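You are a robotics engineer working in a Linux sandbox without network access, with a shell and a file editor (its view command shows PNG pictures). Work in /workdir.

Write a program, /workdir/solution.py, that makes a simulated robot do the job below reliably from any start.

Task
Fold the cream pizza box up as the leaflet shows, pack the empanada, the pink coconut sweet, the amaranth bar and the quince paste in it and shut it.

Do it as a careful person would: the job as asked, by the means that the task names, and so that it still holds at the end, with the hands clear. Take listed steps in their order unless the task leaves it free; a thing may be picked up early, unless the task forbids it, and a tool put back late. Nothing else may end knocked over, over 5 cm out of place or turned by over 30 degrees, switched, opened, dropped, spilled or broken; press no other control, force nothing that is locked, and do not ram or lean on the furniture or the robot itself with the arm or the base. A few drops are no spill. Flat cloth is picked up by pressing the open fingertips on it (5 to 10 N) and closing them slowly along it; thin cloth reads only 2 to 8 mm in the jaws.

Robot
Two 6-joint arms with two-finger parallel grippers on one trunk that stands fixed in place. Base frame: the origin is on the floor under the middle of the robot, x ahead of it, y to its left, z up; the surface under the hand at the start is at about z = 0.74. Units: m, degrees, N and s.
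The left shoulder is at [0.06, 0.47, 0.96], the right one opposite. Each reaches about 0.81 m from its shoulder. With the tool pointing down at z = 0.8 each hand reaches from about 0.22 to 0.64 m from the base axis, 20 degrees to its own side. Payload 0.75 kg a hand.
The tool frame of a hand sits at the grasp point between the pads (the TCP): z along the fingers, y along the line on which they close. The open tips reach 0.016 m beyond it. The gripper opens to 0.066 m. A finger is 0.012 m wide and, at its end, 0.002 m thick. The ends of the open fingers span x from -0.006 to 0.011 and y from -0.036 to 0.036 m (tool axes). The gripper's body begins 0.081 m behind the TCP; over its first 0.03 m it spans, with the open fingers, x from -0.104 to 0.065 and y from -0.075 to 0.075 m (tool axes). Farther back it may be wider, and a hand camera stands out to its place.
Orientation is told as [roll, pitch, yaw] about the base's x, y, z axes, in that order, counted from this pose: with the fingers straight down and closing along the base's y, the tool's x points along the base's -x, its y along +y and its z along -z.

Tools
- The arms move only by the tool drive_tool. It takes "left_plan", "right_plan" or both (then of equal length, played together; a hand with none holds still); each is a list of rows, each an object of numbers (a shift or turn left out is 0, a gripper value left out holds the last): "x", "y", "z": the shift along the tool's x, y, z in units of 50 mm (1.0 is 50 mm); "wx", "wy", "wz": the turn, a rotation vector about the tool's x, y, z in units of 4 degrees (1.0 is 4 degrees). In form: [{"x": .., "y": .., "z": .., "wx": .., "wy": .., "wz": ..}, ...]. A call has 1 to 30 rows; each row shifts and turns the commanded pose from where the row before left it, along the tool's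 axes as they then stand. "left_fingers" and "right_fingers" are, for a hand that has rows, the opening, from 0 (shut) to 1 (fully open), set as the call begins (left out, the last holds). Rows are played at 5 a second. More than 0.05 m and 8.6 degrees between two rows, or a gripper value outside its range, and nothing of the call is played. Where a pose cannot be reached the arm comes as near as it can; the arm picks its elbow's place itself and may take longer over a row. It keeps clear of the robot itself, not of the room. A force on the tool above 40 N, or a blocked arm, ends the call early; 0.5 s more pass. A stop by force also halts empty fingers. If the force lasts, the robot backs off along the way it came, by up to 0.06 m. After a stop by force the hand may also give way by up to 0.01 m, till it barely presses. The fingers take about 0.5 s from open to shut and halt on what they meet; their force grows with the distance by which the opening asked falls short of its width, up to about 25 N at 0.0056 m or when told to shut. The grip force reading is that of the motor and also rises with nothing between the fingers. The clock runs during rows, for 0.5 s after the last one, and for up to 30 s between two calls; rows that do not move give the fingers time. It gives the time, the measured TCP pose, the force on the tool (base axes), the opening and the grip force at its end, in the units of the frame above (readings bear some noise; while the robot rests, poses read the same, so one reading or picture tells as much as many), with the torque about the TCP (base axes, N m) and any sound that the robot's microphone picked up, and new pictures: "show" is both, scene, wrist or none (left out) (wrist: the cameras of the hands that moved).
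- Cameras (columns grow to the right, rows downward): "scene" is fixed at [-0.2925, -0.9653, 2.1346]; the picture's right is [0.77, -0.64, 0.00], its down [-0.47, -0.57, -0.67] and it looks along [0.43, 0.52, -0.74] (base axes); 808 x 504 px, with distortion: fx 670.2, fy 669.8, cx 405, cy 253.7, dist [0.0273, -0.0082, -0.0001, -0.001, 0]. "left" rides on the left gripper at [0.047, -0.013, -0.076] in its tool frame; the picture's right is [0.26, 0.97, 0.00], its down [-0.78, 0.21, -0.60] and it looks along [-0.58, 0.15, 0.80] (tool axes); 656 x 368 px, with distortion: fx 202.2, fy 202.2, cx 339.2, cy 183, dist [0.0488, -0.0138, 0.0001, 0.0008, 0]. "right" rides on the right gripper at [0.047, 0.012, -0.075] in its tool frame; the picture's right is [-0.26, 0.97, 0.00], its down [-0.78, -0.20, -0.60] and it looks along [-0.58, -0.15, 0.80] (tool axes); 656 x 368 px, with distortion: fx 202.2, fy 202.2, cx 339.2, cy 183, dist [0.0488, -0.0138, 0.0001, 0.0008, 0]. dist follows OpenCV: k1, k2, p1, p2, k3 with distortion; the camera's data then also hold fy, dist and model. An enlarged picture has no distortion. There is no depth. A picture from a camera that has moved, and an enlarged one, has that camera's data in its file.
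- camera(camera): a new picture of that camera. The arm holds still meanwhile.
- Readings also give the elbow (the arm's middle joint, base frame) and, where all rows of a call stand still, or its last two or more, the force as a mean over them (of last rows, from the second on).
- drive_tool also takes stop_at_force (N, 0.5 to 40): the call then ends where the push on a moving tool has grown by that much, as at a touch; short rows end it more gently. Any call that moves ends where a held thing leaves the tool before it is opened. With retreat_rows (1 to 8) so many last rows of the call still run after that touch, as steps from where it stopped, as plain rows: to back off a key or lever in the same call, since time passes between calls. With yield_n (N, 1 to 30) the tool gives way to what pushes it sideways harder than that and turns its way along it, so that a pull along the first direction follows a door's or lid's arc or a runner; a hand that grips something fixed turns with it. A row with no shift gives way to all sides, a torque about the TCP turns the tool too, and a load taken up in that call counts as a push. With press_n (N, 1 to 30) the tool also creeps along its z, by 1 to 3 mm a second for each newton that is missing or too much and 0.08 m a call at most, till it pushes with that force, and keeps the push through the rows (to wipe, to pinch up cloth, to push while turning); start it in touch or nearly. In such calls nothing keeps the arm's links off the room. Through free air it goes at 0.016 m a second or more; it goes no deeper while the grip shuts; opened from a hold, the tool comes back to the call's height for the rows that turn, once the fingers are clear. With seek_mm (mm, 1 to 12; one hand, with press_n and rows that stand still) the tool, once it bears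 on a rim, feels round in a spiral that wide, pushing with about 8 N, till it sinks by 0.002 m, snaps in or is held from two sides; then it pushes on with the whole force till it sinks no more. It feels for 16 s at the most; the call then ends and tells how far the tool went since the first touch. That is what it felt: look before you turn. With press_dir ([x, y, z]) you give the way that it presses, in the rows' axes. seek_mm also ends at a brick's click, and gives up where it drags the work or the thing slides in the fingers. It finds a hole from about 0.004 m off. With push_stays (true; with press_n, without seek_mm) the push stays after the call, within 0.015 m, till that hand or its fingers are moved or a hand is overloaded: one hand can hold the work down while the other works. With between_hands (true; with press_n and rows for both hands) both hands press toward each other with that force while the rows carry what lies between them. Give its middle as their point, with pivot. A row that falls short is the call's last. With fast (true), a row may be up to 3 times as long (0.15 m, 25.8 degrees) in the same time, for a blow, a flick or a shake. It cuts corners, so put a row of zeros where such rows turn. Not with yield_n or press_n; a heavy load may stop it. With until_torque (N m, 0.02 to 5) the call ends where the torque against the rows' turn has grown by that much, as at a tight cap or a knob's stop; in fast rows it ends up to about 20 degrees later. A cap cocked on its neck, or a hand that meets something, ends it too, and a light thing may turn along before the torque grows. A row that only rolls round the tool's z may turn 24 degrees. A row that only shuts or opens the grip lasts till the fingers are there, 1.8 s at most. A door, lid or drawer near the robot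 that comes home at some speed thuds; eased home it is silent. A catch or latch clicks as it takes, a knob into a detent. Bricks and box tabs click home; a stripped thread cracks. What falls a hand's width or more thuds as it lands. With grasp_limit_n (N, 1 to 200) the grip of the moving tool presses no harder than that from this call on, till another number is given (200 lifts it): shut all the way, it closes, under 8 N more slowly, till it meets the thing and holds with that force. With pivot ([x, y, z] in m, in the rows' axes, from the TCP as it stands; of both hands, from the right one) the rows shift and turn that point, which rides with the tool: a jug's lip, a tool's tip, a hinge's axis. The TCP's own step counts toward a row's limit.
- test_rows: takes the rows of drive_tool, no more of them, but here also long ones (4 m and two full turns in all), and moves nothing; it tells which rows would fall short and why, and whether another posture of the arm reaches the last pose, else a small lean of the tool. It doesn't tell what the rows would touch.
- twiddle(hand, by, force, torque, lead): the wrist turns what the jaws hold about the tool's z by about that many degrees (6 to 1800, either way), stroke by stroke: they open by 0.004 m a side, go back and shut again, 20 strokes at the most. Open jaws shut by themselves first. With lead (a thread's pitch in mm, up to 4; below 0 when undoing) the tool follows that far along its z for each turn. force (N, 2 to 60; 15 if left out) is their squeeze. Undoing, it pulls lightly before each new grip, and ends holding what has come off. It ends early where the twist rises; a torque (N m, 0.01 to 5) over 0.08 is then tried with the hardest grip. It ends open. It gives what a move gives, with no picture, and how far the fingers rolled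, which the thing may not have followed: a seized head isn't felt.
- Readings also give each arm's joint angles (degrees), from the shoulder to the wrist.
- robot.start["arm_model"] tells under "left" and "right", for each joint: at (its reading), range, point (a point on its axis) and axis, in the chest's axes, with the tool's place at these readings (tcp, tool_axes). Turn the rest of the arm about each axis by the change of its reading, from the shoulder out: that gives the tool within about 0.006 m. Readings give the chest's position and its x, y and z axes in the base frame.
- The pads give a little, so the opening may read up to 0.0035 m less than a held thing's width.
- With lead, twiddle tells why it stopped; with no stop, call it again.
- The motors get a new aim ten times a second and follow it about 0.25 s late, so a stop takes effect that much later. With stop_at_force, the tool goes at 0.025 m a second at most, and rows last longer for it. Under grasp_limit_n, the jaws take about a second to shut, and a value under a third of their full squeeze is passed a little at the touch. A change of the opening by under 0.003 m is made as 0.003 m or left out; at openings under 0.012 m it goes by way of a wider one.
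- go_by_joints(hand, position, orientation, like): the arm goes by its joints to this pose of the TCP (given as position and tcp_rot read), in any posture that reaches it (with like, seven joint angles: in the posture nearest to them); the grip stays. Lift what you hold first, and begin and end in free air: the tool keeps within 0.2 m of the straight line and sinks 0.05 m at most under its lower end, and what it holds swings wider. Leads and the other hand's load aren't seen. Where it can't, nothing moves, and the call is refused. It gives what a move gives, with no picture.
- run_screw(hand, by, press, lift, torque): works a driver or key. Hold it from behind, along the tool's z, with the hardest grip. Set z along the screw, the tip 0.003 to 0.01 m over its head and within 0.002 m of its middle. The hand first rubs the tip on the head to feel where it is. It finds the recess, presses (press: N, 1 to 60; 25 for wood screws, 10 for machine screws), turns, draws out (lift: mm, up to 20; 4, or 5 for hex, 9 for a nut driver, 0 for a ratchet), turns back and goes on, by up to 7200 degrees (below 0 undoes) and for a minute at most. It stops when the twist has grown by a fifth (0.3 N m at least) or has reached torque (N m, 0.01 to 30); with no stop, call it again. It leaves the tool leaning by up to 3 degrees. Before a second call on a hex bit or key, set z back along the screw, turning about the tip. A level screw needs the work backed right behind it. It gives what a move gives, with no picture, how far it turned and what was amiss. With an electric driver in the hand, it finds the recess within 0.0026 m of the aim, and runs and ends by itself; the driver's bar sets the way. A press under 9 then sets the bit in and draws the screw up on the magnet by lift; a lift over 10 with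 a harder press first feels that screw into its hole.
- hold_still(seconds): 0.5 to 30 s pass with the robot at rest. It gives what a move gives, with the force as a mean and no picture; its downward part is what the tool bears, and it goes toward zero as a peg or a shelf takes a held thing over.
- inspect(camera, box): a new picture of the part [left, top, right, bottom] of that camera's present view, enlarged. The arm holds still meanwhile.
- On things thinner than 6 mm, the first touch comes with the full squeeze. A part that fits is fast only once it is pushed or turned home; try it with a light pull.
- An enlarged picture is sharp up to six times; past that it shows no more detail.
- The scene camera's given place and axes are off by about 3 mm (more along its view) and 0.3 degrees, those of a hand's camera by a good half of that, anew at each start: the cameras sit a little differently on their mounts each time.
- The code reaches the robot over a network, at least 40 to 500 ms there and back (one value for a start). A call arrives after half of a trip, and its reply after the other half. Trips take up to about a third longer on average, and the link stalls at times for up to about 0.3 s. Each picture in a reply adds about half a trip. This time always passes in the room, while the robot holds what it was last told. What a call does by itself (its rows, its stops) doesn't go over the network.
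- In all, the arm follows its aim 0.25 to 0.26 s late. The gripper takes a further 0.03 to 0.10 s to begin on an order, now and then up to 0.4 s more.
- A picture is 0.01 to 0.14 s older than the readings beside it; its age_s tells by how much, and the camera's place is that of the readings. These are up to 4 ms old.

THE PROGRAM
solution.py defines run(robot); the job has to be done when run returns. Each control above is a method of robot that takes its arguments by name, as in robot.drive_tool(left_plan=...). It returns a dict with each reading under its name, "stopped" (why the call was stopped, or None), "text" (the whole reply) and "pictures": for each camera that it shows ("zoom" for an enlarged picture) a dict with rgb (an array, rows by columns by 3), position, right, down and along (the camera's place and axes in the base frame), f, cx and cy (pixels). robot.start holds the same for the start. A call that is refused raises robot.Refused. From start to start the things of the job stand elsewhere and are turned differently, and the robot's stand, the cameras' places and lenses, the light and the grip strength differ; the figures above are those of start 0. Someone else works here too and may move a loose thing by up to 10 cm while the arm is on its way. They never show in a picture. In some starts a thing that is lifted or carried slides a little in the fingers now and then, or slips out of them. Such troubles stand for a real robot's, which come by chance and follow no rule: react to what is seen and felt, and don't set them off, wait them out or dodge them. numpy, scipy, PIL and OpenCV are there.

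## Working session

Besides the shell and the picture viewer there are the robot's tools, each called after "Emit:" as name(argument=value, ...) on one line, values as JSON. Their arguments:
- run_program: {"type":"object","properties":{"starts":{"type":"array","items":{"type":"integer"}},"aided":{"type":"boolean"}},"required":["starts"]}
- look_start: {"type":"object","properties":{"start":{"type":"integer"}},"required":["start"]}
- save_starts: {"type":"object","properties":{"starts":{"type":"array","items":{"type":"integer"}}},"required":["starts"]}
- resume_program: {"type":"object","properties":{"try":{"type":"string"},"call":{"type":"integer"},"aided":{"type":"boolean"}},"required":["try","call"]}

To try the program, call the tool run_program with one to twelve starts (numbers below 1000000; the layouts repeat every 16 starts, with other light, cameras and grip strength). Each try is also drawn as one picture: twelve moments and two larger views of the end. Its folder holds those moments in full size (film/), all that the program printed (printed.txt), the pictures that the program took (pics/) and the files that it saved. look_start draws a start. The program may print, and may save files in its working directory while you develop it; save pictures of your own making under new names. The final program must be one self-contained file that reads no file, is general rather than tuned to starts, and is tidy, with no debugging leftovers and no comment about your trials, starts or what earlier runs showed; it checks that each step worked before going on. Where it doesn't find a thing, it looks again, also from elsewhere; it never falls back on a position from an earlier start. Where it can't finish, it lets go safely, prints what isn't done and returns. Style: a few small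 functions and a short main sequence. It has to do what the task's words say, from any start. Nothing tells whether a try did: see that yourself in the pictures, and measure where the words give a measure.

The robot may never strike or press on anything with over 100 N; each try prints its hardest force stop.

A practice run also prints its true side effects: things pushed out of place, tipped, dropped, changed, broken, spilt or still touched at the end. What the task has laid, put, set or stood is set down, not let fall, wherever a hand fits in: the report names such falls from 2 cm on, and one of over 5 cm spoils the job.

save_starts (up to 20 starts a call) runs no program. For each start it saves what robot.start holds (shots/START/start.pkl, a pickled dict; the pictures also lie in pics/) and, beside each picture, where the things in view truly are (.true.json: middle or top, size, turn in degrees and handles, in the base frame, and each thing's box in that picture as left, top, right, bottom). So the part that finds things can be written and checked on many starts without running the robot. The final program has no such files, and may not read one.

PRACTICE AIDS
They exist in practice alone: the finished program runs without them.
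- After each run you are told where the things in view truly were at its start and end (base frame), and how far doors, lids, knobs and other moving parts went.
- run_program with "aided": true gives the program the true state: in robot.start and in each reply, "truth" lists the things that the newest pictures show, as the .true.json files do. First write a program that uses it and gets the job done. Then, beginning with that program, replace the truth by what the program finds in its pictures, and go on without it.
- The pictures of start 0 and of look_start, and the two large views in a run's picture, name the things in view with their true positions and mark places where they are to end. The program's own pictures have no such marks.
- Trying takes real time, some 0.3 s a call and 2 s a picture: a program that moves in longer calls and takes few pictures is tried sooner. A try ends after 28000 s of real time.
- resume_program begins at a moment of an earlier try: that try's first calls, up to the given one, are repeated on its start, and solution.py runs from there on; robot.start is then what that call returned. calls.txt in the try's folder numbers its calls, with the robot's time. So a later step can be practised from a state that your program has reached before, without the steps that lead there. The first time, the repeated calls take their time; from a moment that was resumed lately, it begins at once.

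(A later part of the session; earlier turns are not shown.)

```bash
cd /workdir && cat src/6_fold.py
```

```text
# ---------------------------------------------------------------- ways of bending card

PAD_SLOPE = 4.7
# The blank's centre of weight, and spots to drag it by: u, v, and the radius at which its friction then seems to act.
BALANCE = np.array([0, 75])
SPOTS = [(0, 190, 280), (0, 225, 280), (0, 318, 230)] + [
    (s * u, v, radius) for s in (-1, 1) for u, v, radius in ((106, -112, 180), (106, 108, 180), (98, 232, 220))]
LOCKED = {'front wall': 90, 'wall top': 78, 'inner wall': 101, 'left side': 89, 'right side': 89,
          'left front ear': 90, 'right front ear': 90}
SPRUNG = {'front wall': 48, 'wall top': 15, 'inner wall': 87, 'left side': 84, 'right side': 84,
          'left front ear': 78, 'right front ear': 78}


def crease(box, name, v=None):
    """Frame on the table under a panel's crease, with x pointing outward over the flat panel."""
    _, point, out, _ = PANELS[name]
    return box.T @ pose([point[0], point[1] if v is None else v, 0], turn(Z, out))


def length(name):
    _, point, out, outline = PANELS[name]
    return 48.4 if name == 'inner wall' else ((np.array(outline) - point) @ cs(out)).max()


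def face(r, angle):
    """The point (x, z) on the outer face of a raised panel, r from its crease."""
    return r * cs(angle) + 1.5 * cs(angle - 90) + [0, 1.5]


def finger(H, x, z, lean, side, half, pitch=0, y=0):
    """Tool pose with one fingertip at (x, y, z) of the crease frame H: the outer one if half, which is half
    the opening, is positive. The wrist leans outward; side is 1 for the tool's y to point outward."""
    R = turn(Y, lean) @ turn(X, pitch) @ turn(Z, -90 * side) @ DOWN
    return H @ pose(np.array([x, y, z]) - R @ (TIP + [0, side * half, 0]), R)


def sprung_back(angle):
    return 0.62 * (angle - 11)


def hold(arm, box, v, force, opening=60, lean=25, z=3):
    """Press both fingertips on the box's middle line."""
    at = lambda above: post(box.T, 0, v, z + above, 90 * arm.side, lean)
    approach(arm, box, lambda: at(10), 120, grip=opening, limit=200)
    arm.move([at(4), at(0)], step=3)
    arm.move(at(0), push=-force * Z)


def dragged(T, spot, target):
    """Where the box comes to lie when a spot on it is dragged to a target."""
    lever = spot[:2] - BALANCE
    for point in np.linspace(apply(T, np.r_[spot[:2], 0]), target, 5)[1:]:
        step = apply(inv(T), point) - np.r_[spot[:2], 0]
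        angle = np.degrees((lever[0] * step[1] - lever[1] * step[0]) / (lever @ lever + spot[2] ** 2))
        T = T @ pose(step) @ about(np.r_[spot[:2], 0], Z, angle)
    return T


def plan_drag(arm, box, place):
    """The spot and the target of the drag that does most to bring the box to a place, within the free part of the table."""
    def excess(T):
        x, y, _ = apply(T, rim).T
        return np.array([x[y < 350].max() - 585, -140 - y.min(), y.max() - 520, 350 - apply(T, np.r_[BALANCE, 0])[0]])

    def cost(drag):
        spot, start, target = drag
        ends, T = np.array([start, target]), dragged(box.T, spot, target)
        awkward = [np.linalg.norm((ends - arm.pivots[1])[:, :2], axis=1).max() - 590, np.abs(ends[:, 0] - 435).max() - 125,
                   *(excess(T) - allowed)]
        shift, angle = gap(T, place)
        return shift + 0.5 * angle ** 2 + 3 * angle + 0.03 * np.linalg.norm(target - start) + 20 * max(0, *awkward)

    frames = box.frames()
    rim = np.array([apply(inv(box.T) @ frame, point) for frame, point in zip(frames[EDGES[0]], EDGES[1])])
    allowed, drags = np.max([excess(box.T), excess(place), np.zeros(4)], axis=0), []
    for spot in np.array(SPOTS + [(0, v * arm.side, 330) for v in (-35, 0, 25)]):
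        start, end = (apply(T, np.r_[spot[:2], 0]) for T in (box.T, place))
        if frames[panel_at(spot)][2, 2] > 0.998:
            steps = [np.r_[far * cs(way), 0] for far in (15, 35, 70, 120) for way in range(0, 360, 30)]
            drags += [(spot, start, start + step) for step in steps + [end - start, (place - box.T)[:3, 3]]]
    spot, _, target = min(drags, key=cost)
    return spot, target


def bring(arm, box, place, play=(8, 4)):
    """Slide the box to a place under the shut fingertips, if it is not there."""
    at = lambda point, z: post(on_table(*point[:2]), 0, 0, z, 90 * arm.side, 25)
    for _ in range(14):
        if (gap(box.T, place) < play).all():
            return
        park(arm.other)
        spot, target = plan_drag(arm, box, place)
        approach(arm, box, lambda: at(apply(box.T, np.r_[spot[:2], 0]), 13), 120, grip=0, limit=200)
        start, aim = apply(box.T, np.r_[spot[:2], 0]), target
        arm.move([at(start, 7), at(start, 3)], step=3)
        arm.move(at(start, 3), push=-18 * Z)
        offset = start - arm.T[:3, 3]
        for _ in range(2):
            arm.move(at(aim, 3), step=10, push=-18 * Z, rest=1)
            reached = np.r_[(arm.T[:3, 3] + offset)[:2], TABLE]
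            aim = aim + np.clip(target - reached, -10, 10)
        box.T = dragged(box.T, spot, reached)
        arm.move(up(arm.T, 30))
        arm.move(up(arm.goal, 70), grip=66)
        inspect(arm, box)
    require((gap(box.T, place) < np.multiply(play, 2)).all(), 'the box does not slide to its working place')


def crimp(arm, box, name, side, v=None, most=40, pitch=0):
    """Give a low panel a bend with one hand: the inner finger holds the card down, the outer one brings it up."""
    start, size = np.clip(box[name], 0, 50), length(name)
    edge, roll = face(size, start), np.interp(start, [0, 6, 35, 55], [-2.4, -2, 0, 17])
    anchor = np.array([max(edge[0] - (61 - (edge[1] - 3) * cs(roll)[1]) / cs(roll)[0], -45), 3.0])
    on_pad = max((edge - anchor) @ cs(roll + 90), 0)

    def jaws(angle):
        """The roll and the opening that keep the panel's edge at the same place on the pad."""
        d = face(size, angle) - anchor
        roll = bearing(d) - np.degrees(np.arcsin(on_pad / np.linalg.norm(d)))
        return roll, d @ cs(roll) - on_pad * np.tan(np.radians(PAD_SLOPE))

    def at(roll, opening, above=0):
        z = 3 + above + 2 * max(cs(roll)[1], 0) + 6 * abs(cs(pitch)[1])
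        return finger(crease(box, name, v), anchor[0], z, -roll, side, -opening / 2, pitch)

    end, double = start, name == 'inner wall'
    while end < (80 if double or start > 4 else 36) and jaws(end + 2)[0] < most:
        end += 2
    push, squeeze = -(22 if start < 15 else 19) * Z, np.interp(on_pad, [4, 15], [14, 6])
    approach(arm, box, lambda: at(roll, 66, edge[1] + 10), 100, grip=66, limit=10)
    arm.move([at(roll, 66, 10), at(roll, 66, 4), at(roll, 66)], step=6)
    arm.move(at(roll, 66), push=push)
    for angle in np.linspace(start, end, int(np.ceil((end - start) / 18)) + 1):
        roll, opening = jaws(angle)
        arm.move(at(roll, opening - 2), rate=4, push=push, grip=opening - squeeze, rest=5 * (angle == start))
    if end > 40:
        arm.wait(2)
    rest = max(sprung_back(end), start)
    for angle in np.linspace(end, rest + 6, int(np.ceil((end - rest) / 26)) + 1)[1:]:
        roll, opening = jaws(angle)
        arm.move(at(roll, opening - 1), rate=4, push=-8 * Z, grip=opening - 1)
    arm.move(at(roll, opening, 4), grip=opening + 3, rest=1)
    opening = min(opening + 10, 66)
    free = at(roll, opening, 5) @ pose([0, 0, -on_pad - 12])
    arm.move([at(roll, opening, 5), free, up(free, 30)], step=12, grip=opening)
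    box.expect(name, max(rest - 10 * double, start), 7)
    arm.move(pose((80 if double else -80) * crease(box, name)[:3, 0]) @ up(arm.goal, max(TABLE + 100 - arm.goal[2, 3], 0)))
    inspect(arm, box, 100)


def sweep(arm, box, name, side, end, seconds, v=None, lean=15, pitch=0):
    """Bring a raised panel over with the pad of the outer finger, while the other hand holds the box."""
    def tip(angle):
        return face(length(name), angle) - np.interp(angle, [12, 25, 50], [9, 12, 8]) * cs(max(angle, 90 - lean - PAD_SLOPE))

    at = lambda p: finger(crease(box, name, v), *p, lean, side, 22.5, pitch)
    first = lambda: np.maximum(tip(box[name]), [-99, 2.5])
    approach(arm, box, lambda: at(first() + [9, 25]), grip=45)
    arm.move([at(first() + [8, 1]), at(first())], step=6)
    angles = np.arange(min(box[name] + 5, end - 15), end - 14, 5)
    arm.move([at(tip(angle)) for angle in angles], step=10)
    aim = angles[-1]
    for child, (parent, *_) in PANELS.items():
        if parent == name:
            box.expect(child, -8, 5, 5)
    for _ in range(5):
        reached = lambda: bearing(apply(inv(crease(box, name, v)), arm.tip(side))[::2] - [0, 1.5]) + 2
        box.expect(name, reached(), 6)
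        look(arm, box)
        if reached() > end - 2:
            break
        aim = min(aim + 0.7 * (end - reached()), end + 25)
        arm.move(at(tip(aim)), step=3)
    arm.wait(seconds)
    back = 0.55 * end - 5
    arm.move([at(tip(angle)) for angle in np.linspace(aim, back, 8)[1:]] + [at(tip(back) + [6, 25])], step=10)
    box.expect(name, sprung_back(end) + 3, 8)
    inspect(arm, box)


def turn_ear(arm, box, wall, end, r):
    """Sweep an ear inward with the tip of the outer finger, low down so that its side wall stays upright.
    The left hand does the back ears and the right hand the front ones."""
    su, sv = (-1 if wall == 'left' else 1), arm.side
    side, ear = f'{wall} side', f'{wall} {"back" if sv > 0 else "front"} ear'

    def at(angle, out=0, z=7):
        c, s = cs(angle)
        return post(box.T, su * (62.5 - r * s + 2 * c + out), sv * (89.2 + r * c + 2 * s), z, sv * 90, 20)

    splay = lambda: (r + 12) * max(-cs(box[ear])[1], 0)
    out = lambda: 47 * cs(box[side])[0] + splay() + 9
    approach(arm, box, lambda: at(0, out(), 60), grip=40)
    arm.move([at(0, out(), 25), at(0, 8 + splay())], step=12)
    arm.move([at(angle) for angle in np.linspace(0, end, 19)], step=10)
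    arm.wait(4)
    arm.move([at(angle) for angle in np.linspace(end, 60, 6)[1:]] + [at(55, 0, 65)], step=12)
    box.expect(ear, 70, 12)
    box.expect(side, doubt=4)
    arm.move(post(box.T, -su * 5, sv * 90, 90, sv * 90, 20))
    inspect(arm, box)


def nudge(arm, box, wall):
    """Push a side wall in until its ears stand on the floor of the box."""
    at = lambda out, z: post(box.T, (-1 if wall == 'left' else 1) * (63 + out), -52, z, -90, 20)
    approach(arm, box, lambda: at(22, 65), 90, grip=40)
    arm.move([at(22, 38), at(-7, 38)], step=8, rest=2)
    arm.move([at(16, 38), at(16, 70)], step=12)
    box.expect(f'{wall} side', doubt=4)


def pinch_ear(arm, box, wall, end):
    """Straddle a side wall and squeeze its back ear against it."""
    su, ear = (-1 if wall == 'left' else 1), f'{wall} back ear'

    def at(angle, opening=46, back=0, z=8):
        c, s = cs(angle)
        return post(box.T, su * (81.5 - 36 * s + 1.5 * c + opening / 2), 89.2 + 36 * c + 1.5 * s + back, z, 90, 20)

    approach(arm, box, lambda: at(box[ear], 46, 22, 62), 100, grip=46, limit=8)
    arm.move([at(box[ear], 46, 14, 30), at(box[ear], 46, 9)], step=12)
    arm.move([at(angle) for angle in np.linspace(box[ear], 115, 7)], step=10)
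    for angle in (128, 142, end):
        opening = 1.5 + cs(angle) @ [-1.5, 36]
        arm.move(at(angle, opening), step=4, grip=opening - 2, rest=1)
    arm.wait(4)
    arm.move([at(angle) for angle in np.linspace(end - 15, 75, 6)] + [at(75, 46, 10, 65)], step=12, grip=46)
    box.expect(ear, sprung_back(end), 9)
    inspect(arm, box, 100)


def curl_front(arm, box):
    """Give the front wall a first bend, then curl the inner wall back over it."""
    def tip(angle):
        wall = np.interp(angle, [30, 70, 105, 130], [16, 26, 26, 14])
        top = wall + np.interp(angle, [25, 60], [2, 11])
        edge = 49.1 * cs(wall) + 6.8 * cs(top) + face(48.4, top + angle)
        return edge - 15 * cs(max(top + angle, 78 - PAD_SLOPE))

    at = lambda p, lean=12: finger(crease(box, 'front wall'), *p, lean, -1, 20)
    approach(arm, box, lambda: at((114, 30), 33), grip=40, limit=200)
    start = box['inner wall']
    arm.move([at((110, 2.5), 33), at((66, 2.5), 33)], step=8)
    arm.move([at(face(66, angle), 33) for angle in range(8, 41, 8)], step=8, rest=5)
    arm.move([at(face(68, 14), 33), at(tip(start) + [4, -3])], step=8)
    arm.move([at(tip(angle)) for angle in np.arange(start + 5, 151, 5)], step=8)
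    arm.wait(15)
    arm.move([at(tip(angle)) for angle in np.linspace(150, 90, 6)[1:]] + [at((75, 55)), at((85, 75))], step=10)
    box.expect('front wall', 11, 5)
    box.expect('wall top', 0, 2)
    box.expect('inner wall', 85, 12)
    inspect(arm, box, 120)


def roll_front(arm, box):
    """Raise the front wall, then pinch the inner wall down behind the ears. The hand keeps its hold."""
    def tip(angle):
        return face(56, angle) - np.interp(angle, [12, 25, 50, 80], [7, 12, 12, 13]) * cs(max(angle, 55))

    H = lambda: crease(box, 'front wall')
    at = lambda p, lean, y=52, opening=66: finger(H(), *p, lean, -1, opening / 2, 0, y)
    first = lambda: np.maximum(tip(box['front wall']), [0, 2])
    approach(arm, box, lambda: at(first() + [36, 40], 30, 0), 120, grip=66, limit=12)
    inward = -H()[:3, 0]
    arm.move([at(first() + [16, 0], 30, 0), at(first(), 30, 0)], step=6)
    arm.move([at(tip(angle), 30, 0) for angle in np.linspace(box['front wall'], 84, 18)[1:]], step=8, push=0.7 * inward)
    arm.wait(10)
    arm.move([at(tip(65), 30, 0), at(face(44, 42), 38, 0), at(face(44, 42), 38), at(face(31, 42), 40)], step=8)
    arm.move([at(face(31, angle), 40) for angle in (55, 68, 80)], step=6, push=inward)
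    spot, lag = face(31, 83), np.zeros(2)
    for lean, opening in ((38, 41), (32, 37.5), (26, 34), (20, 30.5), (14, 27), (8, 23.5), (3, 20), (0, 15), (0, 8)):
        lag = np.clip(lag + 0.5 * (spot - apply(inv(H()), arm.tip(-1))[::2]), -6, 6)
        arm.move(at(spot + lag, lean, opening=opening), step=4, rate=2, grip=opening - 2, limit=200, push=-3 * Z, rest=2)
    arm.move(at((1.5 + lag[0] / 2, 24), -2, opening=8), grip=0, push=-8 * Z, rest=3)
    require(arm.width < 13, 'the inner wall does not come down')
    arm.move(at((1.5 + lag[0] / 2, 14), -4, opening=8), push=-12 * Z, rest=3)
    for name, angle in LOCKED.items():
        box.expect(name, angle, 2)
    box.expect('wall top', 58, 5)
    box.expect('inner wall', 121, 5)


def press_front(left, right, box):
    """Press on the wall top until the tabs click into their slots, while the right hand pinches the wall."""
    at = lambda z, u=-66, v=-82: post(box.T, u, v, z, 155, 34, 55)
    left.move(up(left.goal, 70))
    approach(left, box, lambda: at(75, -70, 20), 90, grip=0, limit=200)
    left.move(at(62), step=15)
    left.move(at(53), step=4)
    for force in (12, 22, 28, 33, 37, 41, 45):
        if not clicked(left):
            left.move(at(50), push=-force * Z, rest=2)
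        if not clicked(left) and force in (12, 33):
            right.move(right.goal, grip=0, limit=10 if force < 30 else 16, push=-(14 if force < 30 else 24) * Z, rest=2)
    left.move([at(58), at(64, -70, -40), at(80, -70, 20)], step=12)
    require(clicked(left), 'the tabs of the inner wall are not in their slots')
    right.move(right.T, grip=40, rest=2)
    right.move(pose(-15 * box.T[:3, 1]) @ up(right.goal, 60))


def clicked(arm):
    return 'click' in arm.heard + arm.other.heard


def on_lid(wall, lid, r, out=1.5):
    """The point (v, z) that is r along the lid from its crease and out from its outer face."""
    return [86.7, 1.5] + 48.9 * cs(wall) + r * cs(wall + lid) + out * cs(wall + lid - 90)


def lift_lid(arm, box, end=62):
    """Pinch the lid's flap and lift it until the back wall keeps a bend."""
    def at(wall, r=15, out=1):
        angle = wall + box['flap'] + np.interp(wall, [0, end], [2, -4])
        return finger(box.T @ pose(R=turn(Z, 90)), *(on_lid(wall, 0, 163.4 + out, 0) + r * cs(angle)), 90 - angle, 1, 0)

    start = max(box['back wall'], 0)
    approach(arm, box, lambda: at(start, 55, 0), grip=36, limit=200)
    arm.move(at(start, 15, 0), step=12)
    arm.move(at(start, 15, 0), grip=0, rest=3)
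    arm.move([at(wall) for wall in np.arange(start + 2, end + 1, 2)], step=15)
    arm.wait(5)
    arm.move([at(wall) for wall in np.linspace(end, 26, 8)[1:]], step=15)
    arm.move(at(26), grip=40, rest=1)
    arm.move(at(26, 65))
    box.expect('back wall', 21, 4)
    box.expect('lid', 1, 2)
    box.expect('flap', doubt=3)
    inspect(arm, box)


def behind_lid(box, u, wall, lid=0, r=None):
    """Tool pose with the shut fingers on the outside of the lid."""
    lean = np.interp(wall, [50, 90], [43, 35])
    r = r or np.interp(wall + lid, [60, 90, 120], [141, 110, 80])
    v, z = on_lid(wall, lid, r, 1.5 + (163.4 - r) * np.tan(np.radians(max(104 - lean - wall, 0))))
    return post(box.T, u, v + 6 * cs(lean)[0], z - 12 * cs(lean)[1], 90, lean)


def raise_lid(arm, box, u):
    """Reach under the half-raised lid and stand it and the back wall up."""
    start = lambda: box['back wall'] + 0.7 * box['lid'] + 4
    away = lambda v, z: pose(box.T[:3, :3] @ [0, v, z]) @ behind_lid(box, u, start() - 3)
    approach(arm, box, lambda: away(60, 20), 210, grip=0, limit=200)
    arm.move([away(40, 0), away(0, 0)], step=12)
    arm.move([behind_lid(box, u, wall) for wall in np.arange(start(), 91, 2)], step=15)


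def prop_lid(arm, box):
    """Bend the back wall so far that the lid stays half open."""
    raise_lid(arm, box, 0)
    arm.move([behind_lid(box, 0, 90, lid, 110) for lid in range(3, 22, 3)], step=15)
    arm.wait(15)
    path = [behind_lid(box, 0, wall) for wall in range(90, 47, -6)]
    arm.move(path + [pose(40 * box.T[:3, 1]) @ path[-1]], step=15)
    box.expect('back wall', 43, 5)
    box.expect('lid', 6, 4)
    inspect(arm, box, 210)


def swing_lid(left, right, box):
    """Bring the lid over until its flap hangs above the front wall."""
    hold(right, box, -82, 15, lean=38, z=50)
    raise_lid(left, box, 20)
    left.move([behind_lid(box, 20, 90, lid) for lid in range(3, 64, 3)], step=15)
    right.move([right.T @ pose([0, 0, -20]), pose(-60 * box.T[:3, 1]) @ right.T @ pose([0, 0, -30])])
    left.move([behind_lid(box, 20, 90, lid) for lid in (66, 69)], step=15)
    box.expect('back wall', 90, 1.5)
    box.expect('lid', 66, 3)


def tuck_lid(left, right, box):
    """Straddle the lid's front corner, squeeze the flap in behind the front wall and press the lid home."""
    def corner(lid, fold, above=0, opening=None, shift=0):
        """The pose and the opening with one tip on the lid and the other on the face of the flap."""
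        top = on_lid(90, lid, 128.4, 1.5 + above)
        d = top - (on_lid(90, lid, 163.4, 0) + 27 * cs(90 + lid + fold) + 1.5 * cs(lid + fold))
        opening = opening or np.linalg.norm(d)
        return finger(box.T @ pose(R=turn(Z, -90)), -top[0] - shift, top[1] + 1, bearing(d), -1, -opening / 2), opening

    behind = lambda v, z: post(box.T, 0, v + 5.4, z, 90, 25)
    along = lambda T, point: apply(inv(box.T) @ T, point)[1]
    approach(right, box, lambda: corner(68, box['flap'] + 28, 14, 66)[0], 180, grip=66, limit=200)
    flap, shift = box['flap'], 0
    right.move(corner(72, flap + 20, 0, 66)[0], step=5)
    left.move([up(left.goal, 20), behind(110, 75), behind(102, 22)], grip=60)
    left.move(behind(87.5, 22), step=4)
    right.move(corner(72, flap - 12, 0, 66)[0], step=5)
    for fold in [*np.linspace(flap, 108, 6), 108, 108]:
        T, opening = corner(72, fold, shift=shift)
        right.move(T, step=4, grip=opening, rest=1)
        slid = max(along(left.T, TIP + 6 * X) - 88.2, 0)
        shift += 0.7 * (along(corner(72, fold)[0], TIP) + slid - along(right.T, TIP))
    right.move(corner(80, 103, shift=shift)[0], step=4, rest=1)
    right.move(corner(80, 72, 0, 52, shift / 2)[0], step=4, grip=52)
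    right.move(corner(81, 72, 0, 66)[0], step=4, grip=66)
    right.move(corner(91, 62, 0, 66)[0], step=4, push=-6 * Z, rest=2)
    left.move([behind(105, 22), behind(120, 120)])
    right.move(up(right.T, 120), step=12)
    box.expect('back wall', 88, 3)
    box.expect('lid', 92, 4)
    box.expect('flap', 86, 4)
```

```bash
cd /workdir && cat src/7_food.py src/8_main.py src/dev.py
```

```text
# ---------------------------------------------------------------- the food

def oblong(length, width):
    return np.array([(1, 1), (-1, 1), (-1, -1), (1, -1)]) * [length / 2, width / 2]


def arc(radii, span, y=0):
    return np.array([cs(angle) * radii + [0, y] for angle in range(0, span + 1, 15)])


# A tint is (red - green, green - blue) / red. The place is in the box; the lean keeps it within reach.
Food = namedtuple('Food', 'name top symmetry tints plain place lean')
FOODS = [
    Food('empanada', arc([39.5, 37], 180, -18.5), 360, [(0.28, 0.3), (0.33, 0.34)], 0.45, (-31, 35), 18),
    Food('amaranth bar', oblong(70, 36), 180, [(0.12, 0.215)], 0.25, (32, 38), 18),
    Food('pink coconut sweet', arc([23, 23], 345), 1, [(0.2, -0.11), (0.28, -0.15)], 0.4, (-27, -36), 8),
    Food('quince paste', oblong(50, 36), 180,
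         [(0.7, 0.08), (0.62, 0.07), (0.54, 0.02), (0.46, -0.02), (0.38, -0.04), (0.3, -0.04)], 0.5, (32, -35), 8)]
BOARD = 9
WOOD_AND_CARD = [(0.2, 0.19), (0.24, 0.19), (0.04, 0.05), (0.1, 0.1)]
LOOKOUTS = [(350, -290, 210, 180, 10, 0), (470, -290, 190, 180, 10, 0), (400, -200, 170, -90, 18, 90),
            (340, -260, 200, -60, 8, -40), (400, -60, 150, -90, 18, 90)]


def likeness(view, food):
    """For each pixel, the chance that it shows this food."""
    red, green, blue = cv2.split(cv2.GaussianBlur(view.rgb, (0, 0), 1))
    tint = np.stack([red - green, green - blue], -1) / (red[..., None] + 2)
    near = lambda tints: np.exp(-np.min([((tint - own) ** 2).sum(-1) for own in tints], axis=0) / 0.003)
    total = sum(near(other.tints) for other in FOODS) + near(WOOD_AND_CARD) + 0.01
    return (near(food.tints) / total * view.clear).astype(np.float32)


def spot(view, food, near, reach):
    """How plainly the food is seen within reach of a point and on its level, and the pose of its underside."""
    steps = np.arange(-reach - 50, reach + 51, 2.0)
    ground = np.stack([*np.meshgrid(steps, steps), np.full((len(steps),) * 2, 14)], -1) + near
    table = view.sample(likeness(view, food), view.project(ground)) * (apply(inv(view.T), ground)[..., 2] > 25)
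    fits = []
    for yaw in range(0, food.symmetry, 4):
        corners = np.round(8 * food.top @ turn(Z, yaw)[:2, :2].T + 400).astype(np.int32)
        shape = cv2.fillConvexPoly(np.zeros((51, 51), np.uint8), corners, 1, shift=4)
        around = cv2.dilate(shape, np.ones((13, 13))) - shape
        template = shape / shape.sum() - 1.5 * around / around.sum()
        _, best, _, cell = cv2.minMaxLoc(cv2.matchTemplate(table, template.astype(np.float32), cv2.TM_CCORR))
        fits.append((best, 2 * cell[0] - reach, 2 * cell[1] - reach, yaw))
    best, x, y, yaw = max(fits)
    return best, pose(near + [x, y, 0], turn(Z, yaw))


def locate(view, food, near, reach):
    """The food's pose, if it is plainly seen or fairly well seen just where it was expected."""
    score, T = spot(view, food, near, reach)
    return T if score > food.plain * (0.6 if np.linalg.norm(T[:3, 3] - near) < 12 else 1) else None


def grasp(food, T, ahead):
    """Tool pose that takes the food across its width, with the camera looking roughly along a bearing."""
    look = 0 if cs(heading(T) - ahead)[0] > 0 else 180
    return post(T, 0, 0, 4.5, look + 180, food.lean, look)


def hover(arm, food):
    """Find the food and stop above it, where it is seen to lie still; give the pose that takes it."""
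    for lookout in LOOKOUTS * 2:
        arm.travel(post(on_table(0, 0), *lookout), 130, grip=66)
        T, ahead = locate(arm.view(), food, np.array([450, -230, TABLE + BOARD]), 260), 30
        for _ in range(3):
            if T is None:
                break
            goal = grasp(food, T, ahead)
            arm.travel(up(goal, 55), 90)
            T, ahead = locate(arm.view(), food, T[:3, 3], 120), heading(-goal)
            if T is not None and gap(grasp(food, T, ahead), goal)[0] < 15:
                return grasp(food, T, ahead)
    raise Mishap(f'the {food.name} cannot be found')


def holding(arm):
    return 12 < arm.width < 58


def take(arm, food):
    """Feel with the open fingers whether the food lies on the board or lower, and take it gently."""
    goal = hover(arm, food)
    arm.move([up(goal, 30), goal], step=8)
    arm.move(up(goal, -10), step=2.5)
    if arm.T[2, 3] < goal[2, 3] - 7:
        goal = up(goal @ pose([-4, 0, 0]), -7.5)
    arm.move(goal, rest=1)
    arm.move(goal, grip=0, limit=4, rest=7)
    arm.move(up(goal, 30), step=8)
    return goal


def set_down(arm, T):
    arm.move(up(T, 10), step=10)
    arm.move(T, step=3, rest=1)
    arm.move(T, grip=arm.width + 8, rest=3)
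    arm.move([T @ pose([0, 0, -30]), up(T @ pose([0, 0, -30]), 45)], step=10)


def seat(box, food, z=3):
    return box.T @ pose([*food.place, z], turn(Z, 90))


def put(arm, box, food):
    """Carry the food low up to the box, lift it over the front wall, see how it sits in the fingers and set it down."""
    at = lambda z, v=food.place[1]: grasp(food, seat(box, food, z) @ pose((v - food.place[1]) * X), heading(box.T) + 90)
    if look(arm, box) and apply(inv(box.T), arm.T[:3, 3])[1] < -140:
        path = [at(39, -145), at(62, -140), at(62)]
    else:
        path = [up(arm.goal, at(62)[2, 3] - arm.goal[2, 3]), at(62)]
    if holding(arm):
        arm.move(path, step=18)
        require(look(arm, box), 'the box is not where it was')
        arm.move(at(62), step=18)
    if holding(arm):
        above = seat(box, food, 62)[:3, 3]
        seen = locate(arm.view(), food, above, 24)
        shift = pose(np.zeros(3) if seen is None else above - seen[:3, 3] + (arm.T - arm.goal)[:3, 3] * [1, 1, 0])
        arm.move(shift @ at(62))
        set_down(arm, shift @ at(3))


def packed(view, box, food):
    """Whether the food lies in the box, clear of the wings, the flap and the places of the food that follows."""
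    outline = lambda each, T: apply(inv(box.T) @ T, np.insert(each.top, 2, 0, axis=1))[:, :2].astype(np.float32)
    T = locate(view, food, seat(box, food)[:3, 3], 110)
    if T is None:
        return False
    later = FOODS[[each.name for each in FOODS].index(food.name) + 1:]
    overlaps = [cv2.intersectConvexConvex(outline(food, T), outline(each, seat(box, each)))[0] for each in later]
    u, v = outline(food, T).T
    return np.abs(u).max() < 72 and -70 < v.min() and v.max() < 88 and sum(overlaps) < 30


def missing(arm, box, foods):
    """Which of these foods are not seen to be packed from any of several places."""
    for stance in ((0, -20, 140, -90, 8, 90), (35, -35, 90, -90, 8, 90), (-30, 0, 110, -90, 18, 90)):
        if foods:
            arm.travel(post(box.T, *stance), grip=66)
            require(look(arm, box), 'the box is not where it was')
            view = arm.view()
            foods = [food for food in foods if not packed(view, box, food)]
    return foods


def pack_one(arm, box, food):
    for _ in range(4):
        taken = take(arm, food)
        try:
            put(arm, box, food)
        except Mishap:
            if holding(arm):
                arm.travel(up(taken, 30), 90)
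                set_down(arm, taken)
            raise
        if packed(arm.view(), box, food) or not missing(arm, box, [food]):
            return
    raise Mishap(f'the {food.name} is not in the box')


# ---------------------------------------------------------------- the steps

SIDES_PLACE, FRONT_PLACE, ROLL_PLACE, LID_PLACE = on_table(400, 125), on_table(385, 45), on_table(385, 20), on_table(395, -45)


def bend(box, name, least, action, tries=3):
    """Work on a panel until it is seen to stand at the least angle; action is told how often it has failed."""
    for failures in range(tries):
        if box[name] >= least:
            return
        box.working = [name]
        action(failures)
    require(box[name] >= least, f'the {name} does not stay folded')


def calibrate_left(left, right, box):
    park(right)
    calibrate(left, box, 30, 4)
    bring(left, box, SIDES_PLACE, (25, 8))
    calibrate(left, box, 30)


def calibrate_right(left, right, box):
    bring(left, box, SIDES_PLACE)
    park(left)
    calibrate(right, box, 0.7)
    right.calibrated, before = False, box.copy()
    require(look(left, box) and gap(box.T, before.T)[0] < 6, 'the blank has been moved')
    right.calibrated = True
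    box.adopt(before)


def fold_sides(left, right, box):
    bring(left, box, SIDES_PLACE)
    park(right)
    bend(box, 'right side', 8, lambda _: crimp(left, box, 'right side', 1, 55))
    bend(box, 'left side', 8, lambda _: crimp(left, box, 'left side', -1, 30))
    left.travel(post(box.T, -20, 130, 100, 90, 10, -90))
    hold(right, box, -65, 22)
    bend(box, 'left side', 74, lambda again: sweep(left, box, 'left side', -1, 139 + 4 * again, 25, 58, 8, 8))
    bend(box, 'right side', 74, lambda again: sweep(left, box, 'right side', 1, 139 + 4 * again, 25, 60, 15, -17))
    for wall in ('left', 'right'):
        bend(box, f'{wall} back ear', 50, lambda _: turn_ear(left, box, wall, 135, 38))


def fold_front_ears(left, right, box):
    bring(left, box, FRONT_PLACE)
    hold(left, box, 42, 15)
    for wall in ('left', 'right'):
        box.expect(f'{wall} back ear', 68, 6)
    bend(box, 'inner wall', 22, lambda _: crimp(right, box, 'inner wall', -1, most=38, pitch=12), 6)
    for wall in ('left', 'right'):
        bend(box, f'{wall} front ear', 68, lambda again: turn_ear(right, box, wall, 135 + 5 * again, 42))
        nudge(right, box, wall)
    hold(left, box, 42, 24, 24)
    bend(box, 'inner wall', 68, lambda _: curl_front(right, box))


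def fold_front(left, right, box):
    if clicked(left):
        return
    bring(left, box, ROLL_PLACE)
    hold(left, box, 42, 24, 24)
    try:
        roll_front(right, box)
        press_front(left, right, box)
    finally:
        for name, angle in (LOCKED if clicked(left) else SPRUNG).items():
            box.expect(name, angle, *((0.7, 0) if clicked(left) else (6, 2)))


def fold_back_ears(left, right, box):
    bring(left, box, ROLL_PLACE, (20, 6))
    left.travel(post(box.T, -40, 160, 100, 90, 20), 90)
    hold(right, box, -8, 20, lean=32)
    for wall in ('left', 'right'):
        bend(box, f'{wall} back ear', 82, lambda again: pinch_ear(left, box, wall, 150 + 5 * again))


def fold_lid_panels(left, right, box):
    bring(left, box, LID_PLACE)
    park(right)
    bend(box, 'right wing', 8, lambda _: crimp(left, box, 'right wing', 1, 240))
    bend(box, 'flap', 8, lambda _: crimp(left, box, 'flap', 1))
    bend(box, 'left wing', 8, lambda _: crimp(left, box, 'left wing', -1, 240))
    left.travel(post(box.T, 0, 300, 100, 90, 10))
    hold(right, box, 146, 22, lean=33)
    bend(box, 'left wing', 89, lambda again: sweep(left, box, 'left wing', 1, 155 + 5 * again, 5, 258, 8, 4))
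    bend(box, 'right wing', 89, lambda again: sweep(left, box, 'right wing', -1, 155 + 5 * again, 5, 258, 15, -15))
    bend(box, 'flap', 48, lambda again: sweep(left, box, 'flap', 1, 104 + 5 * again, 10))
    left.travel(post(box.T, 0, 300, 100, 90, 10))


def open_lid(left, right, box):
    if box['back wall'] < 5:
        bring(left, box, LID_PLACE, (18, 6))
        left.travel(post(box.T, 0, 300, 100, 90, 10))
    hold(right, box, 10, 15, lean=28)
    bend(box, 'back wall', 14, lambda _: lift_lid(left, box))
    bend(box, 'back wall', 35, lambda _: prop_lid(left, box))
    inspect(right, box)


def pack(left, right, box):
    park(left)
    foods = missing(right, box, FOODS)
    if len(foods) == len(FOODS):
        bring(right, box, LID_PLACE, (30, 10))
    for food in foods:
        pack_one(right, box, food)
    require(not missing(right, box, FOODS), 'not all of the food is in the box')


def shut(left, right, box):
    box.working = ['back wall', 'lid']
    swing_lid(left, right, box)
    tuck_lid(left, right, box)
    right.wait(10)
    inspect(right, box)
    require(box['back wall'] > 82 and box['back wall'] + box['lid'] > 175, 'the lid does not stay shut')


STEPS = [(calibrate_left, 'bringing the blank within reach'), (calibrate_right, 'calibrating both arms'),
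         (fold_sides, 'the side walls and back ears'), (fold_front_ears, 'the front ears'), (fold_front, 'the front wall'),
         (fold_back_ears, 'squaring the back ears'), (fold_lid_panels, 'the wings and the flap'), (open_lid, 'the back wall'),
         (pack, 'packing'), (shut, 'shutting the lid')]


def withdraw(left, right):
    """Let go, draw both hands back along their fingers and park them."""
    for arm in (left, right):
        with suppress(Mishap):
            arm.move(arm.T, grip=arm.width + 20, limit=200, rest=2)
            arm.move(arm.T @ pose([0, 0, -50]), step=10)
    for arm in (left, right):
        with suppress(Mishap):
            park(arm)


def attempt(step, left, right, box):
    """Do a step; after a mishap let go, look afresh and try again."""
    for failures in range(4):
        try:
            if failures and step is not calibrate_left:
                find(left, box)
            step(left, right, box)
            return True
        except Mishap as mishap:
            print(f'{step.__name__}: {mishap}')
            withdraw(left, right)
    return False


def run(robot):
    left, right = Arm(robot, 'left'), Arm(robot, 'right')
    left.other, right.other = right, left
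    box = Box(on_table(430, 100))
    for done, (step, _) in enumerate(STEPS):
        if not attempt(step, left, right, box):
            return print('Not done: ' + '; '.join(words for _, words in STEPS[done:]))
    print('The box is folded, packed and shut.')




# ================================================================ development hooks
import os, pickle, sys, time
np.set_printoptions(precision=1, suppress=True, linewidth=250)
LOG = open('log.txt', 'a')
def log(*a): print(*a, file=LOG, flush=True)
SH = dict(zip(NAMES, '- FW WT IW BW LID LF SL FL BL WL SR FR BR WR'.split()))
D = dict(truth={}, fresh=set(), G=None, n=0, time=0, T=None, said=np.zeros(len(NAMES)))
RESCUE, RESCUE_FOOD, STOP, MISHAPS = False, False, None, 2
def tname(n): return 'cream pizza box ' + {'flap': 'lid flap', 'left wing': 'left lid wing', 'right wing': 'right lid wing'}.get(n, n)
def where(skip=('look', 'approach', 'inspect', 'bend', '<lambda>', 'run', 'call', 'play', 'move', 'travel', 'send', 'dump', 'note', 'wait')):
    f, out = sys._getframe(1), []
    while f:
        c = f.f_code.co_name
        if f.f_code.co_filename == where.__code__.co_filename and c not in skip and not c.startswith('dev_'):
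            k = f.f_locals.get('name', f.f_locals.get('wall', '')) if len(out) == 0 else ''
            out.append(c + (':' + SH.get(k, k)[:4] if isinstance(k, str) and k else ''))
        f = f.f_back
    return out[0] if out else ''
class Spy:
    def __init__(s, robot): s.robot, s.start, s.Refused = robot, robot.start, robot.Refused; s.note(robot.start)
    def note(s, r):
        D['time'] = r.get('time', D['time']); D['reply'] = r
        T = {t['name']: t for t in r.get('truth', [])}
        D['truth'].update(T); D['fresh'] |= set(T)
        if 'cream pizza box' in T:
            b = T['cream pizza box']; yaw = np.radians(b['yaw'])
            A, B = [(0, 0)], [b['centre'][:2]]
            for n, p in {'left side': (-81.5, 0), 'right side': (81.5, 0), 'front wall': (0, -86.5), 'back wall': (0, 86.7)}.items():
                if tname(n) in T: A.append(p); B.append(T[tname(n)]['pivot'][:2])
            A, B = np.array(A), 1000 * np.array(B); a, c = A - A.mean(0), B - B.mean(0)
            if len(A) > 2: yaw = np.clip(np.arctan2((a[:, 0] * c[:, 1] - a[:, 1] * c[:, 0]).sum(), (a * c).sum()), yaw - .0087, yaw + .0087)
            R = turn(Z, np.degrees(yaw)); D['T'] = pose(np.r_[B.mean(0) - R[:2, :2] @ A.mean(0), TABLE], R)
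        if r.get('stopped'): log('  STOP', where(), r['stopped'][:70])
        for l in r.get('text', '').split('\n'):
            if 'heard' in l or 'short' in l: log('  TEXT', D['time'], l[:160])
    def __getattr__(s, n):
        def dev_call(**k):
            try: r = getattr(s.robot, n)(**k)
            except s.Refused as e: log('  REFUSED', where(), str(e)[:200]); raise
            s.note(r); return r
        return dev_call
def true_angles(): return np.array([D['truth'].get(tname(n), {}).get('now', 0.) for n in NAMES])
def said(every=False):
    A = true_angles(); s = ' '.join('%s%d' % (SH[n], round(a)) for n, a, o in zip(NAMES, A, D['said']) if abs(a - o) > 2.5 or every and abs(a) > 2)
    D['said'] = np.where(np.abs(A - D['said']) > 2.5, A, D['said']); return s
TRACE = open('trace.txt', 'a')
call0 = Arm.call
def dev_traced(arm, control, **k):
    out = call0(arm, control, **k); r = D['reply']; f = sys._getframe(1)
    while f.f_code.co_name in ('call', 'play', 'move', 'travel', 'send', 'wait', 'dev_traced'): f = f.f_back
    s = '%6.1f %s:%d %s%s' % (r['time'], where(), f.f_lineno, arm.hand[0], {'drive_tool': len(k.get(arm.hand + '_plan', [])), 'go_by_joints': 'J'}.get(control, 'W'))
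    if D['T'] is not None and D['G'] is not None:
        B = inv(D['G'] @ D['T']); I = lambda v: ','.join('%.0f' % x for x in v); P = lambda v: '%.0f,%.0f,%.1f' % tuple(v)
        A = true_angles(); old = D.get('traced', 0 * A); D['traced'] = np.where(np.abs(A - old) > 1, A, old); b = np.r_[D['T'][:2, 3], heading(D['T'])]
        s += ' +[%s] -[%s] w%.1f g%.0f F[%s]' % (P(apply(B, arm.tip(1))), P(apply(B, arm.tip(-1))), arm.width, r[arm.hand + '_grasp_force'], I(r[arm.hand + '_ft_force']))
        s += ' |F|%.0f/%.0f ' % tuple(np.linalg.norm(r[a.hand + '_ft_force']) for a in (arm, arm.other))
        s += ' '.join('%s%d' % (SH[n], round(a)) for n, a, o in zip(NAMES, A, old) if abs(a - o) > 1)
        if np.abs((b - D.get('box', 0 * b)) / [1.5, 1.5, 1]).max() > 1: s += ' box' + I(b); D['box'] = b
    print(s, out[:40], file=TRACE, flush=True); return out
Arm.call = dev_traced
view0 = Arm.view
def dev_view(arm):
    p = arm.robot.camera(camera=arm.hand)['pictures'][arm.hand]; C = arm.T @ inv(arm.fk(arm.q))
    v = View(p, arm.gains, C, arm.mount); D.setdefault('views', []).append(((p, arm.gains, C, arm.mount), arm.hand, arm.q, arm.width)); return v
Arm.view = dev_view
def dump(kind, **k):
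    os.makedirs('data', exist_ok=True); D['n'] += 1
    pickle.dump(dict(k, views=D['views'], true=D['T'], G=D['G'], A=true_angles(), fresh=np.array([tname(n) in D['fresh'] for n in NAMES]), truth=D['truth'], tag=where()), open('data/%03d_%s.pkl' % (D['n'], kind), 'wb'))
look0 = look
def dev_look(arm, box, *a, **k):
    D['views'], D['fresh'] = [], set(); prior = box.copy()
    ok = look0(arm, box, *a, **k)
    dump('look', prior=prior.__dict__, args=(a, k))
    if D['T'] is None: log(D['n'], where(), ok); return ok
    T, A = D['G'] @ D['T'], true_angles(); fresh = np.array([tname(n) in D['fresh'] for n in NAMES])
    e, da = untwist(inv(T) @ box.T)[[0, 1, 5]], (box.angles - A) * fresh
    bad = not ok or np.abs(e / [3, 3, 1.7]).max() > 1 or np.abs(da).max() > 6
    moved = untwist(inv(prior.T) @ T)[[0, 1, 5]]; s = said()
    if bad or s or np.abs(moved / [5, 5, 2.5]).max() > 1:
        log(D['n'], where(), s, *(['moved %s' % moved.round().astype(int)] if np.abs(moved / [5, 5, 2.5]).max() > 1 else []),
            *(['| OFF' if ok else '| LOST', e.round().astype(int), *['%s%+d' % (SH[n], d) for n, d in zip(NAMES, da) if abs(d) > 6]] if bad else []))
    if RESCUE and bad:
        box.T, box.angles, box.doubts = T, np.where(fresh, A, box.angles), np.where(fresh, np.minimum(box.doubts, 2), box.doubts); return True
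    return ok
look = dev_look
locate0 = locate
def true_food(food):
    t = D['truth'].get(food.name)
    return None if t is None else D['G'] @ pose([1000 * t['centre'][0], 1000 * t['centre'][1], 1000 * t['foot_top_z'][0]], turn(Z, t['yaw']))
def dev_locate(view, food, near, reach):
    D['views'] = D['views'][-1:]; score, _ = spot(view, food, near, reach); T = locate0(view, food, near, reach); R = true_food(food)
    dump('food', food=food.name, near=near, reach=reach)
    if R is None: log(D['n'], where(), food.name[:4], '%.2f' % score, None if T is None else T[:3, 3].round()); return T
    e = None if T is None else untwist(inv(R) @ T)[[0, 1, 2, 5]]
    if e is not None: e[3] = (e[3] + 90) % 180 - 90 if food.symmetry > 1 else 0
    if (e is None) != (where() == 'packed' and np.abs(apply(inv(D['G'] @ D['T']), R[:3, 3])).max() > 80) or e is not None and np.abs(e / [4, 4, 4, 6]).max() > 1 or where() == 'packed' and score > .2: log(D['n'], where(), food.name[:4], '%.2f' % score, None if e is None else e.round().astype(int), apply(inv(D['G'] @ D['T']), R[:3, 3]).round().astype(int), round(heading(R)))
    return R if RESCUE_FOOD and food.name in D['fresh'] and (e is None or np.abs(e / [5, 8, 4, 8]).max() > 1) else T
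locate = dev_locate
take0, put0 = take, put
def dev_take(arm, food): T = take0(arm, food); log('  width %.1f z %.1f' % (arm.width, apply(T, TIP)[2] - TABLE)); return T
take = dev_take
calibrate0 = calibrate
def dev_calibrate(arm, box, play, *a):
    D['views'] = []; before = box.T
    try: calibrate0(arm, box, play, *a)
    finally:
        dump('cal', before=before, play=play, start={k: v for k, v in arm.robot.start.items() if k != 'truth'})
        if D['T'] is not None and play > 5: D['G'] = box.T @ inv(D['T'])
        log('cal', arm.hand, arm.offsets, untwist(arm.mount), *([untwist(inv(D['T']) @ box.T)[[0, 1, 5]]] if D['T'] is not None else []))
calibrate = dev_calibrate
def zoom(robot, box, half=130):
    c = D['scene']; v = apply(box.T, [0, 0, 20]) / 1000 - c['position']; z = v @ c['along']
    u, w, h = c['cx'] + c['f'] * (v @ c['right']) / z, c['cy'] + c['f'] * (v @ c['down']) / z, c['f'] * half / 1000 / z
    robot.inspect(camera='scene', box=[int(max(0, u - h * 1.6)), int(max(0, w - h)), int(min(808, u + h * 1.6)), int(min(504, w + h))])
def mark(name, left, right, box):
    left.robot.camera(camera='scene'); r = left.robot.hold_still(seconds=0.5)
    log('MARK', name, r['time'], *([D['T'][:2, 3].round(), round(heading(D['T'])), said(True)] if D['T'] is not None else []), time.strftime('%M:%S'))
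    state = dict(name=name, arms=[{k: v for k, v in a.__dict__.items() if k not in ('robot', 'other')} for a in (left, right)], box=box.__dict__, D={k: v for k, v in D.items() if k not in ('views', 'reply')})
    pickle.dump(state, open('/workdir/tmp/marks/%.1f_%.4f.pkl' % (r['time'], r['left_position'][0]), 'wb'))
def resumed(robot):
    s = robot.start
    off = lambda f: abs(float(f.split('_')[0]) - s['time']) + 1000 * abs(float(f.split('_')[1][:-4]) - s['left_position'][0])
    f = min(os.listdir('/workdir/tmp/marks'), key=off); assert off(f) < 1.5, f
    m = pickle.load(open('/workdir/tmp/marks/' + f, 'rb')); D.update(m['D'])
    left, right, box = Arm.__new__(Arm), Arm.__new__(Arm), Box(np.eye(4)); box.__dict__.update(m['box'])
    for a, b, d in zip((left, right), (right, left), m['arms']): a.__dict__.update(dict(calibrated=True), **d, robot=robot, other=b)
    return left, right, box, m['name']
def run(robot):
    robot = Spy(robot); names = [s.__name__ for s, _ in STEPS]; first = 0
    if robot.start['time'] > 0:
        left, right, box, name = resumed(robot); first = names.index(name) + 1
    else:
        left, right = Arm(robot, 'left'), Arm(robot, 'right'); left.other, right.other = right, left
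        box = Box(on_table(430, 100)); D['scene'] = {k: v for k, v in robot.start['pictures']['scene'].items() if k != 'rgb'}
    def dev_step(step):
        def dev_wrapped(*a):
            try: step(*a)
            except Mishap as e:
                import traceback
                zoom(robot, box); robot.camera(camera='scene')
                log('MISHAP', e, '<'.join('%s:%d' % (f.name, f.lineno) for f in traceback.extract_tb(e.__traceback__)[:0:-1] if f.name not in ('require', '<lambda>') and f.name[:4] != 'dev_'), said(True))
                D['mishaps'] = D.get('mishaps', 0) + 1
                if D['mishaps'] > MISHAPS: raise StopIteration
                raise
        dev_wrapped.__name__ = step.__name__
        if step.__name__ == 'calibrate_left': globals()['calibrate_left'] = dev_wrapped
        return dev_wrapped
    for step, _ in STEPS[first:]:
        try:
            if not attempt(dev_step(step), left, right, box): return log('FAILED', step.__name__)
        except StopIteration: return log('FAILED', step.__name__)
        mark(step.__name__, left, right, box)
        if step.__name__ == STOP: break
    zoom(robot, box)
```

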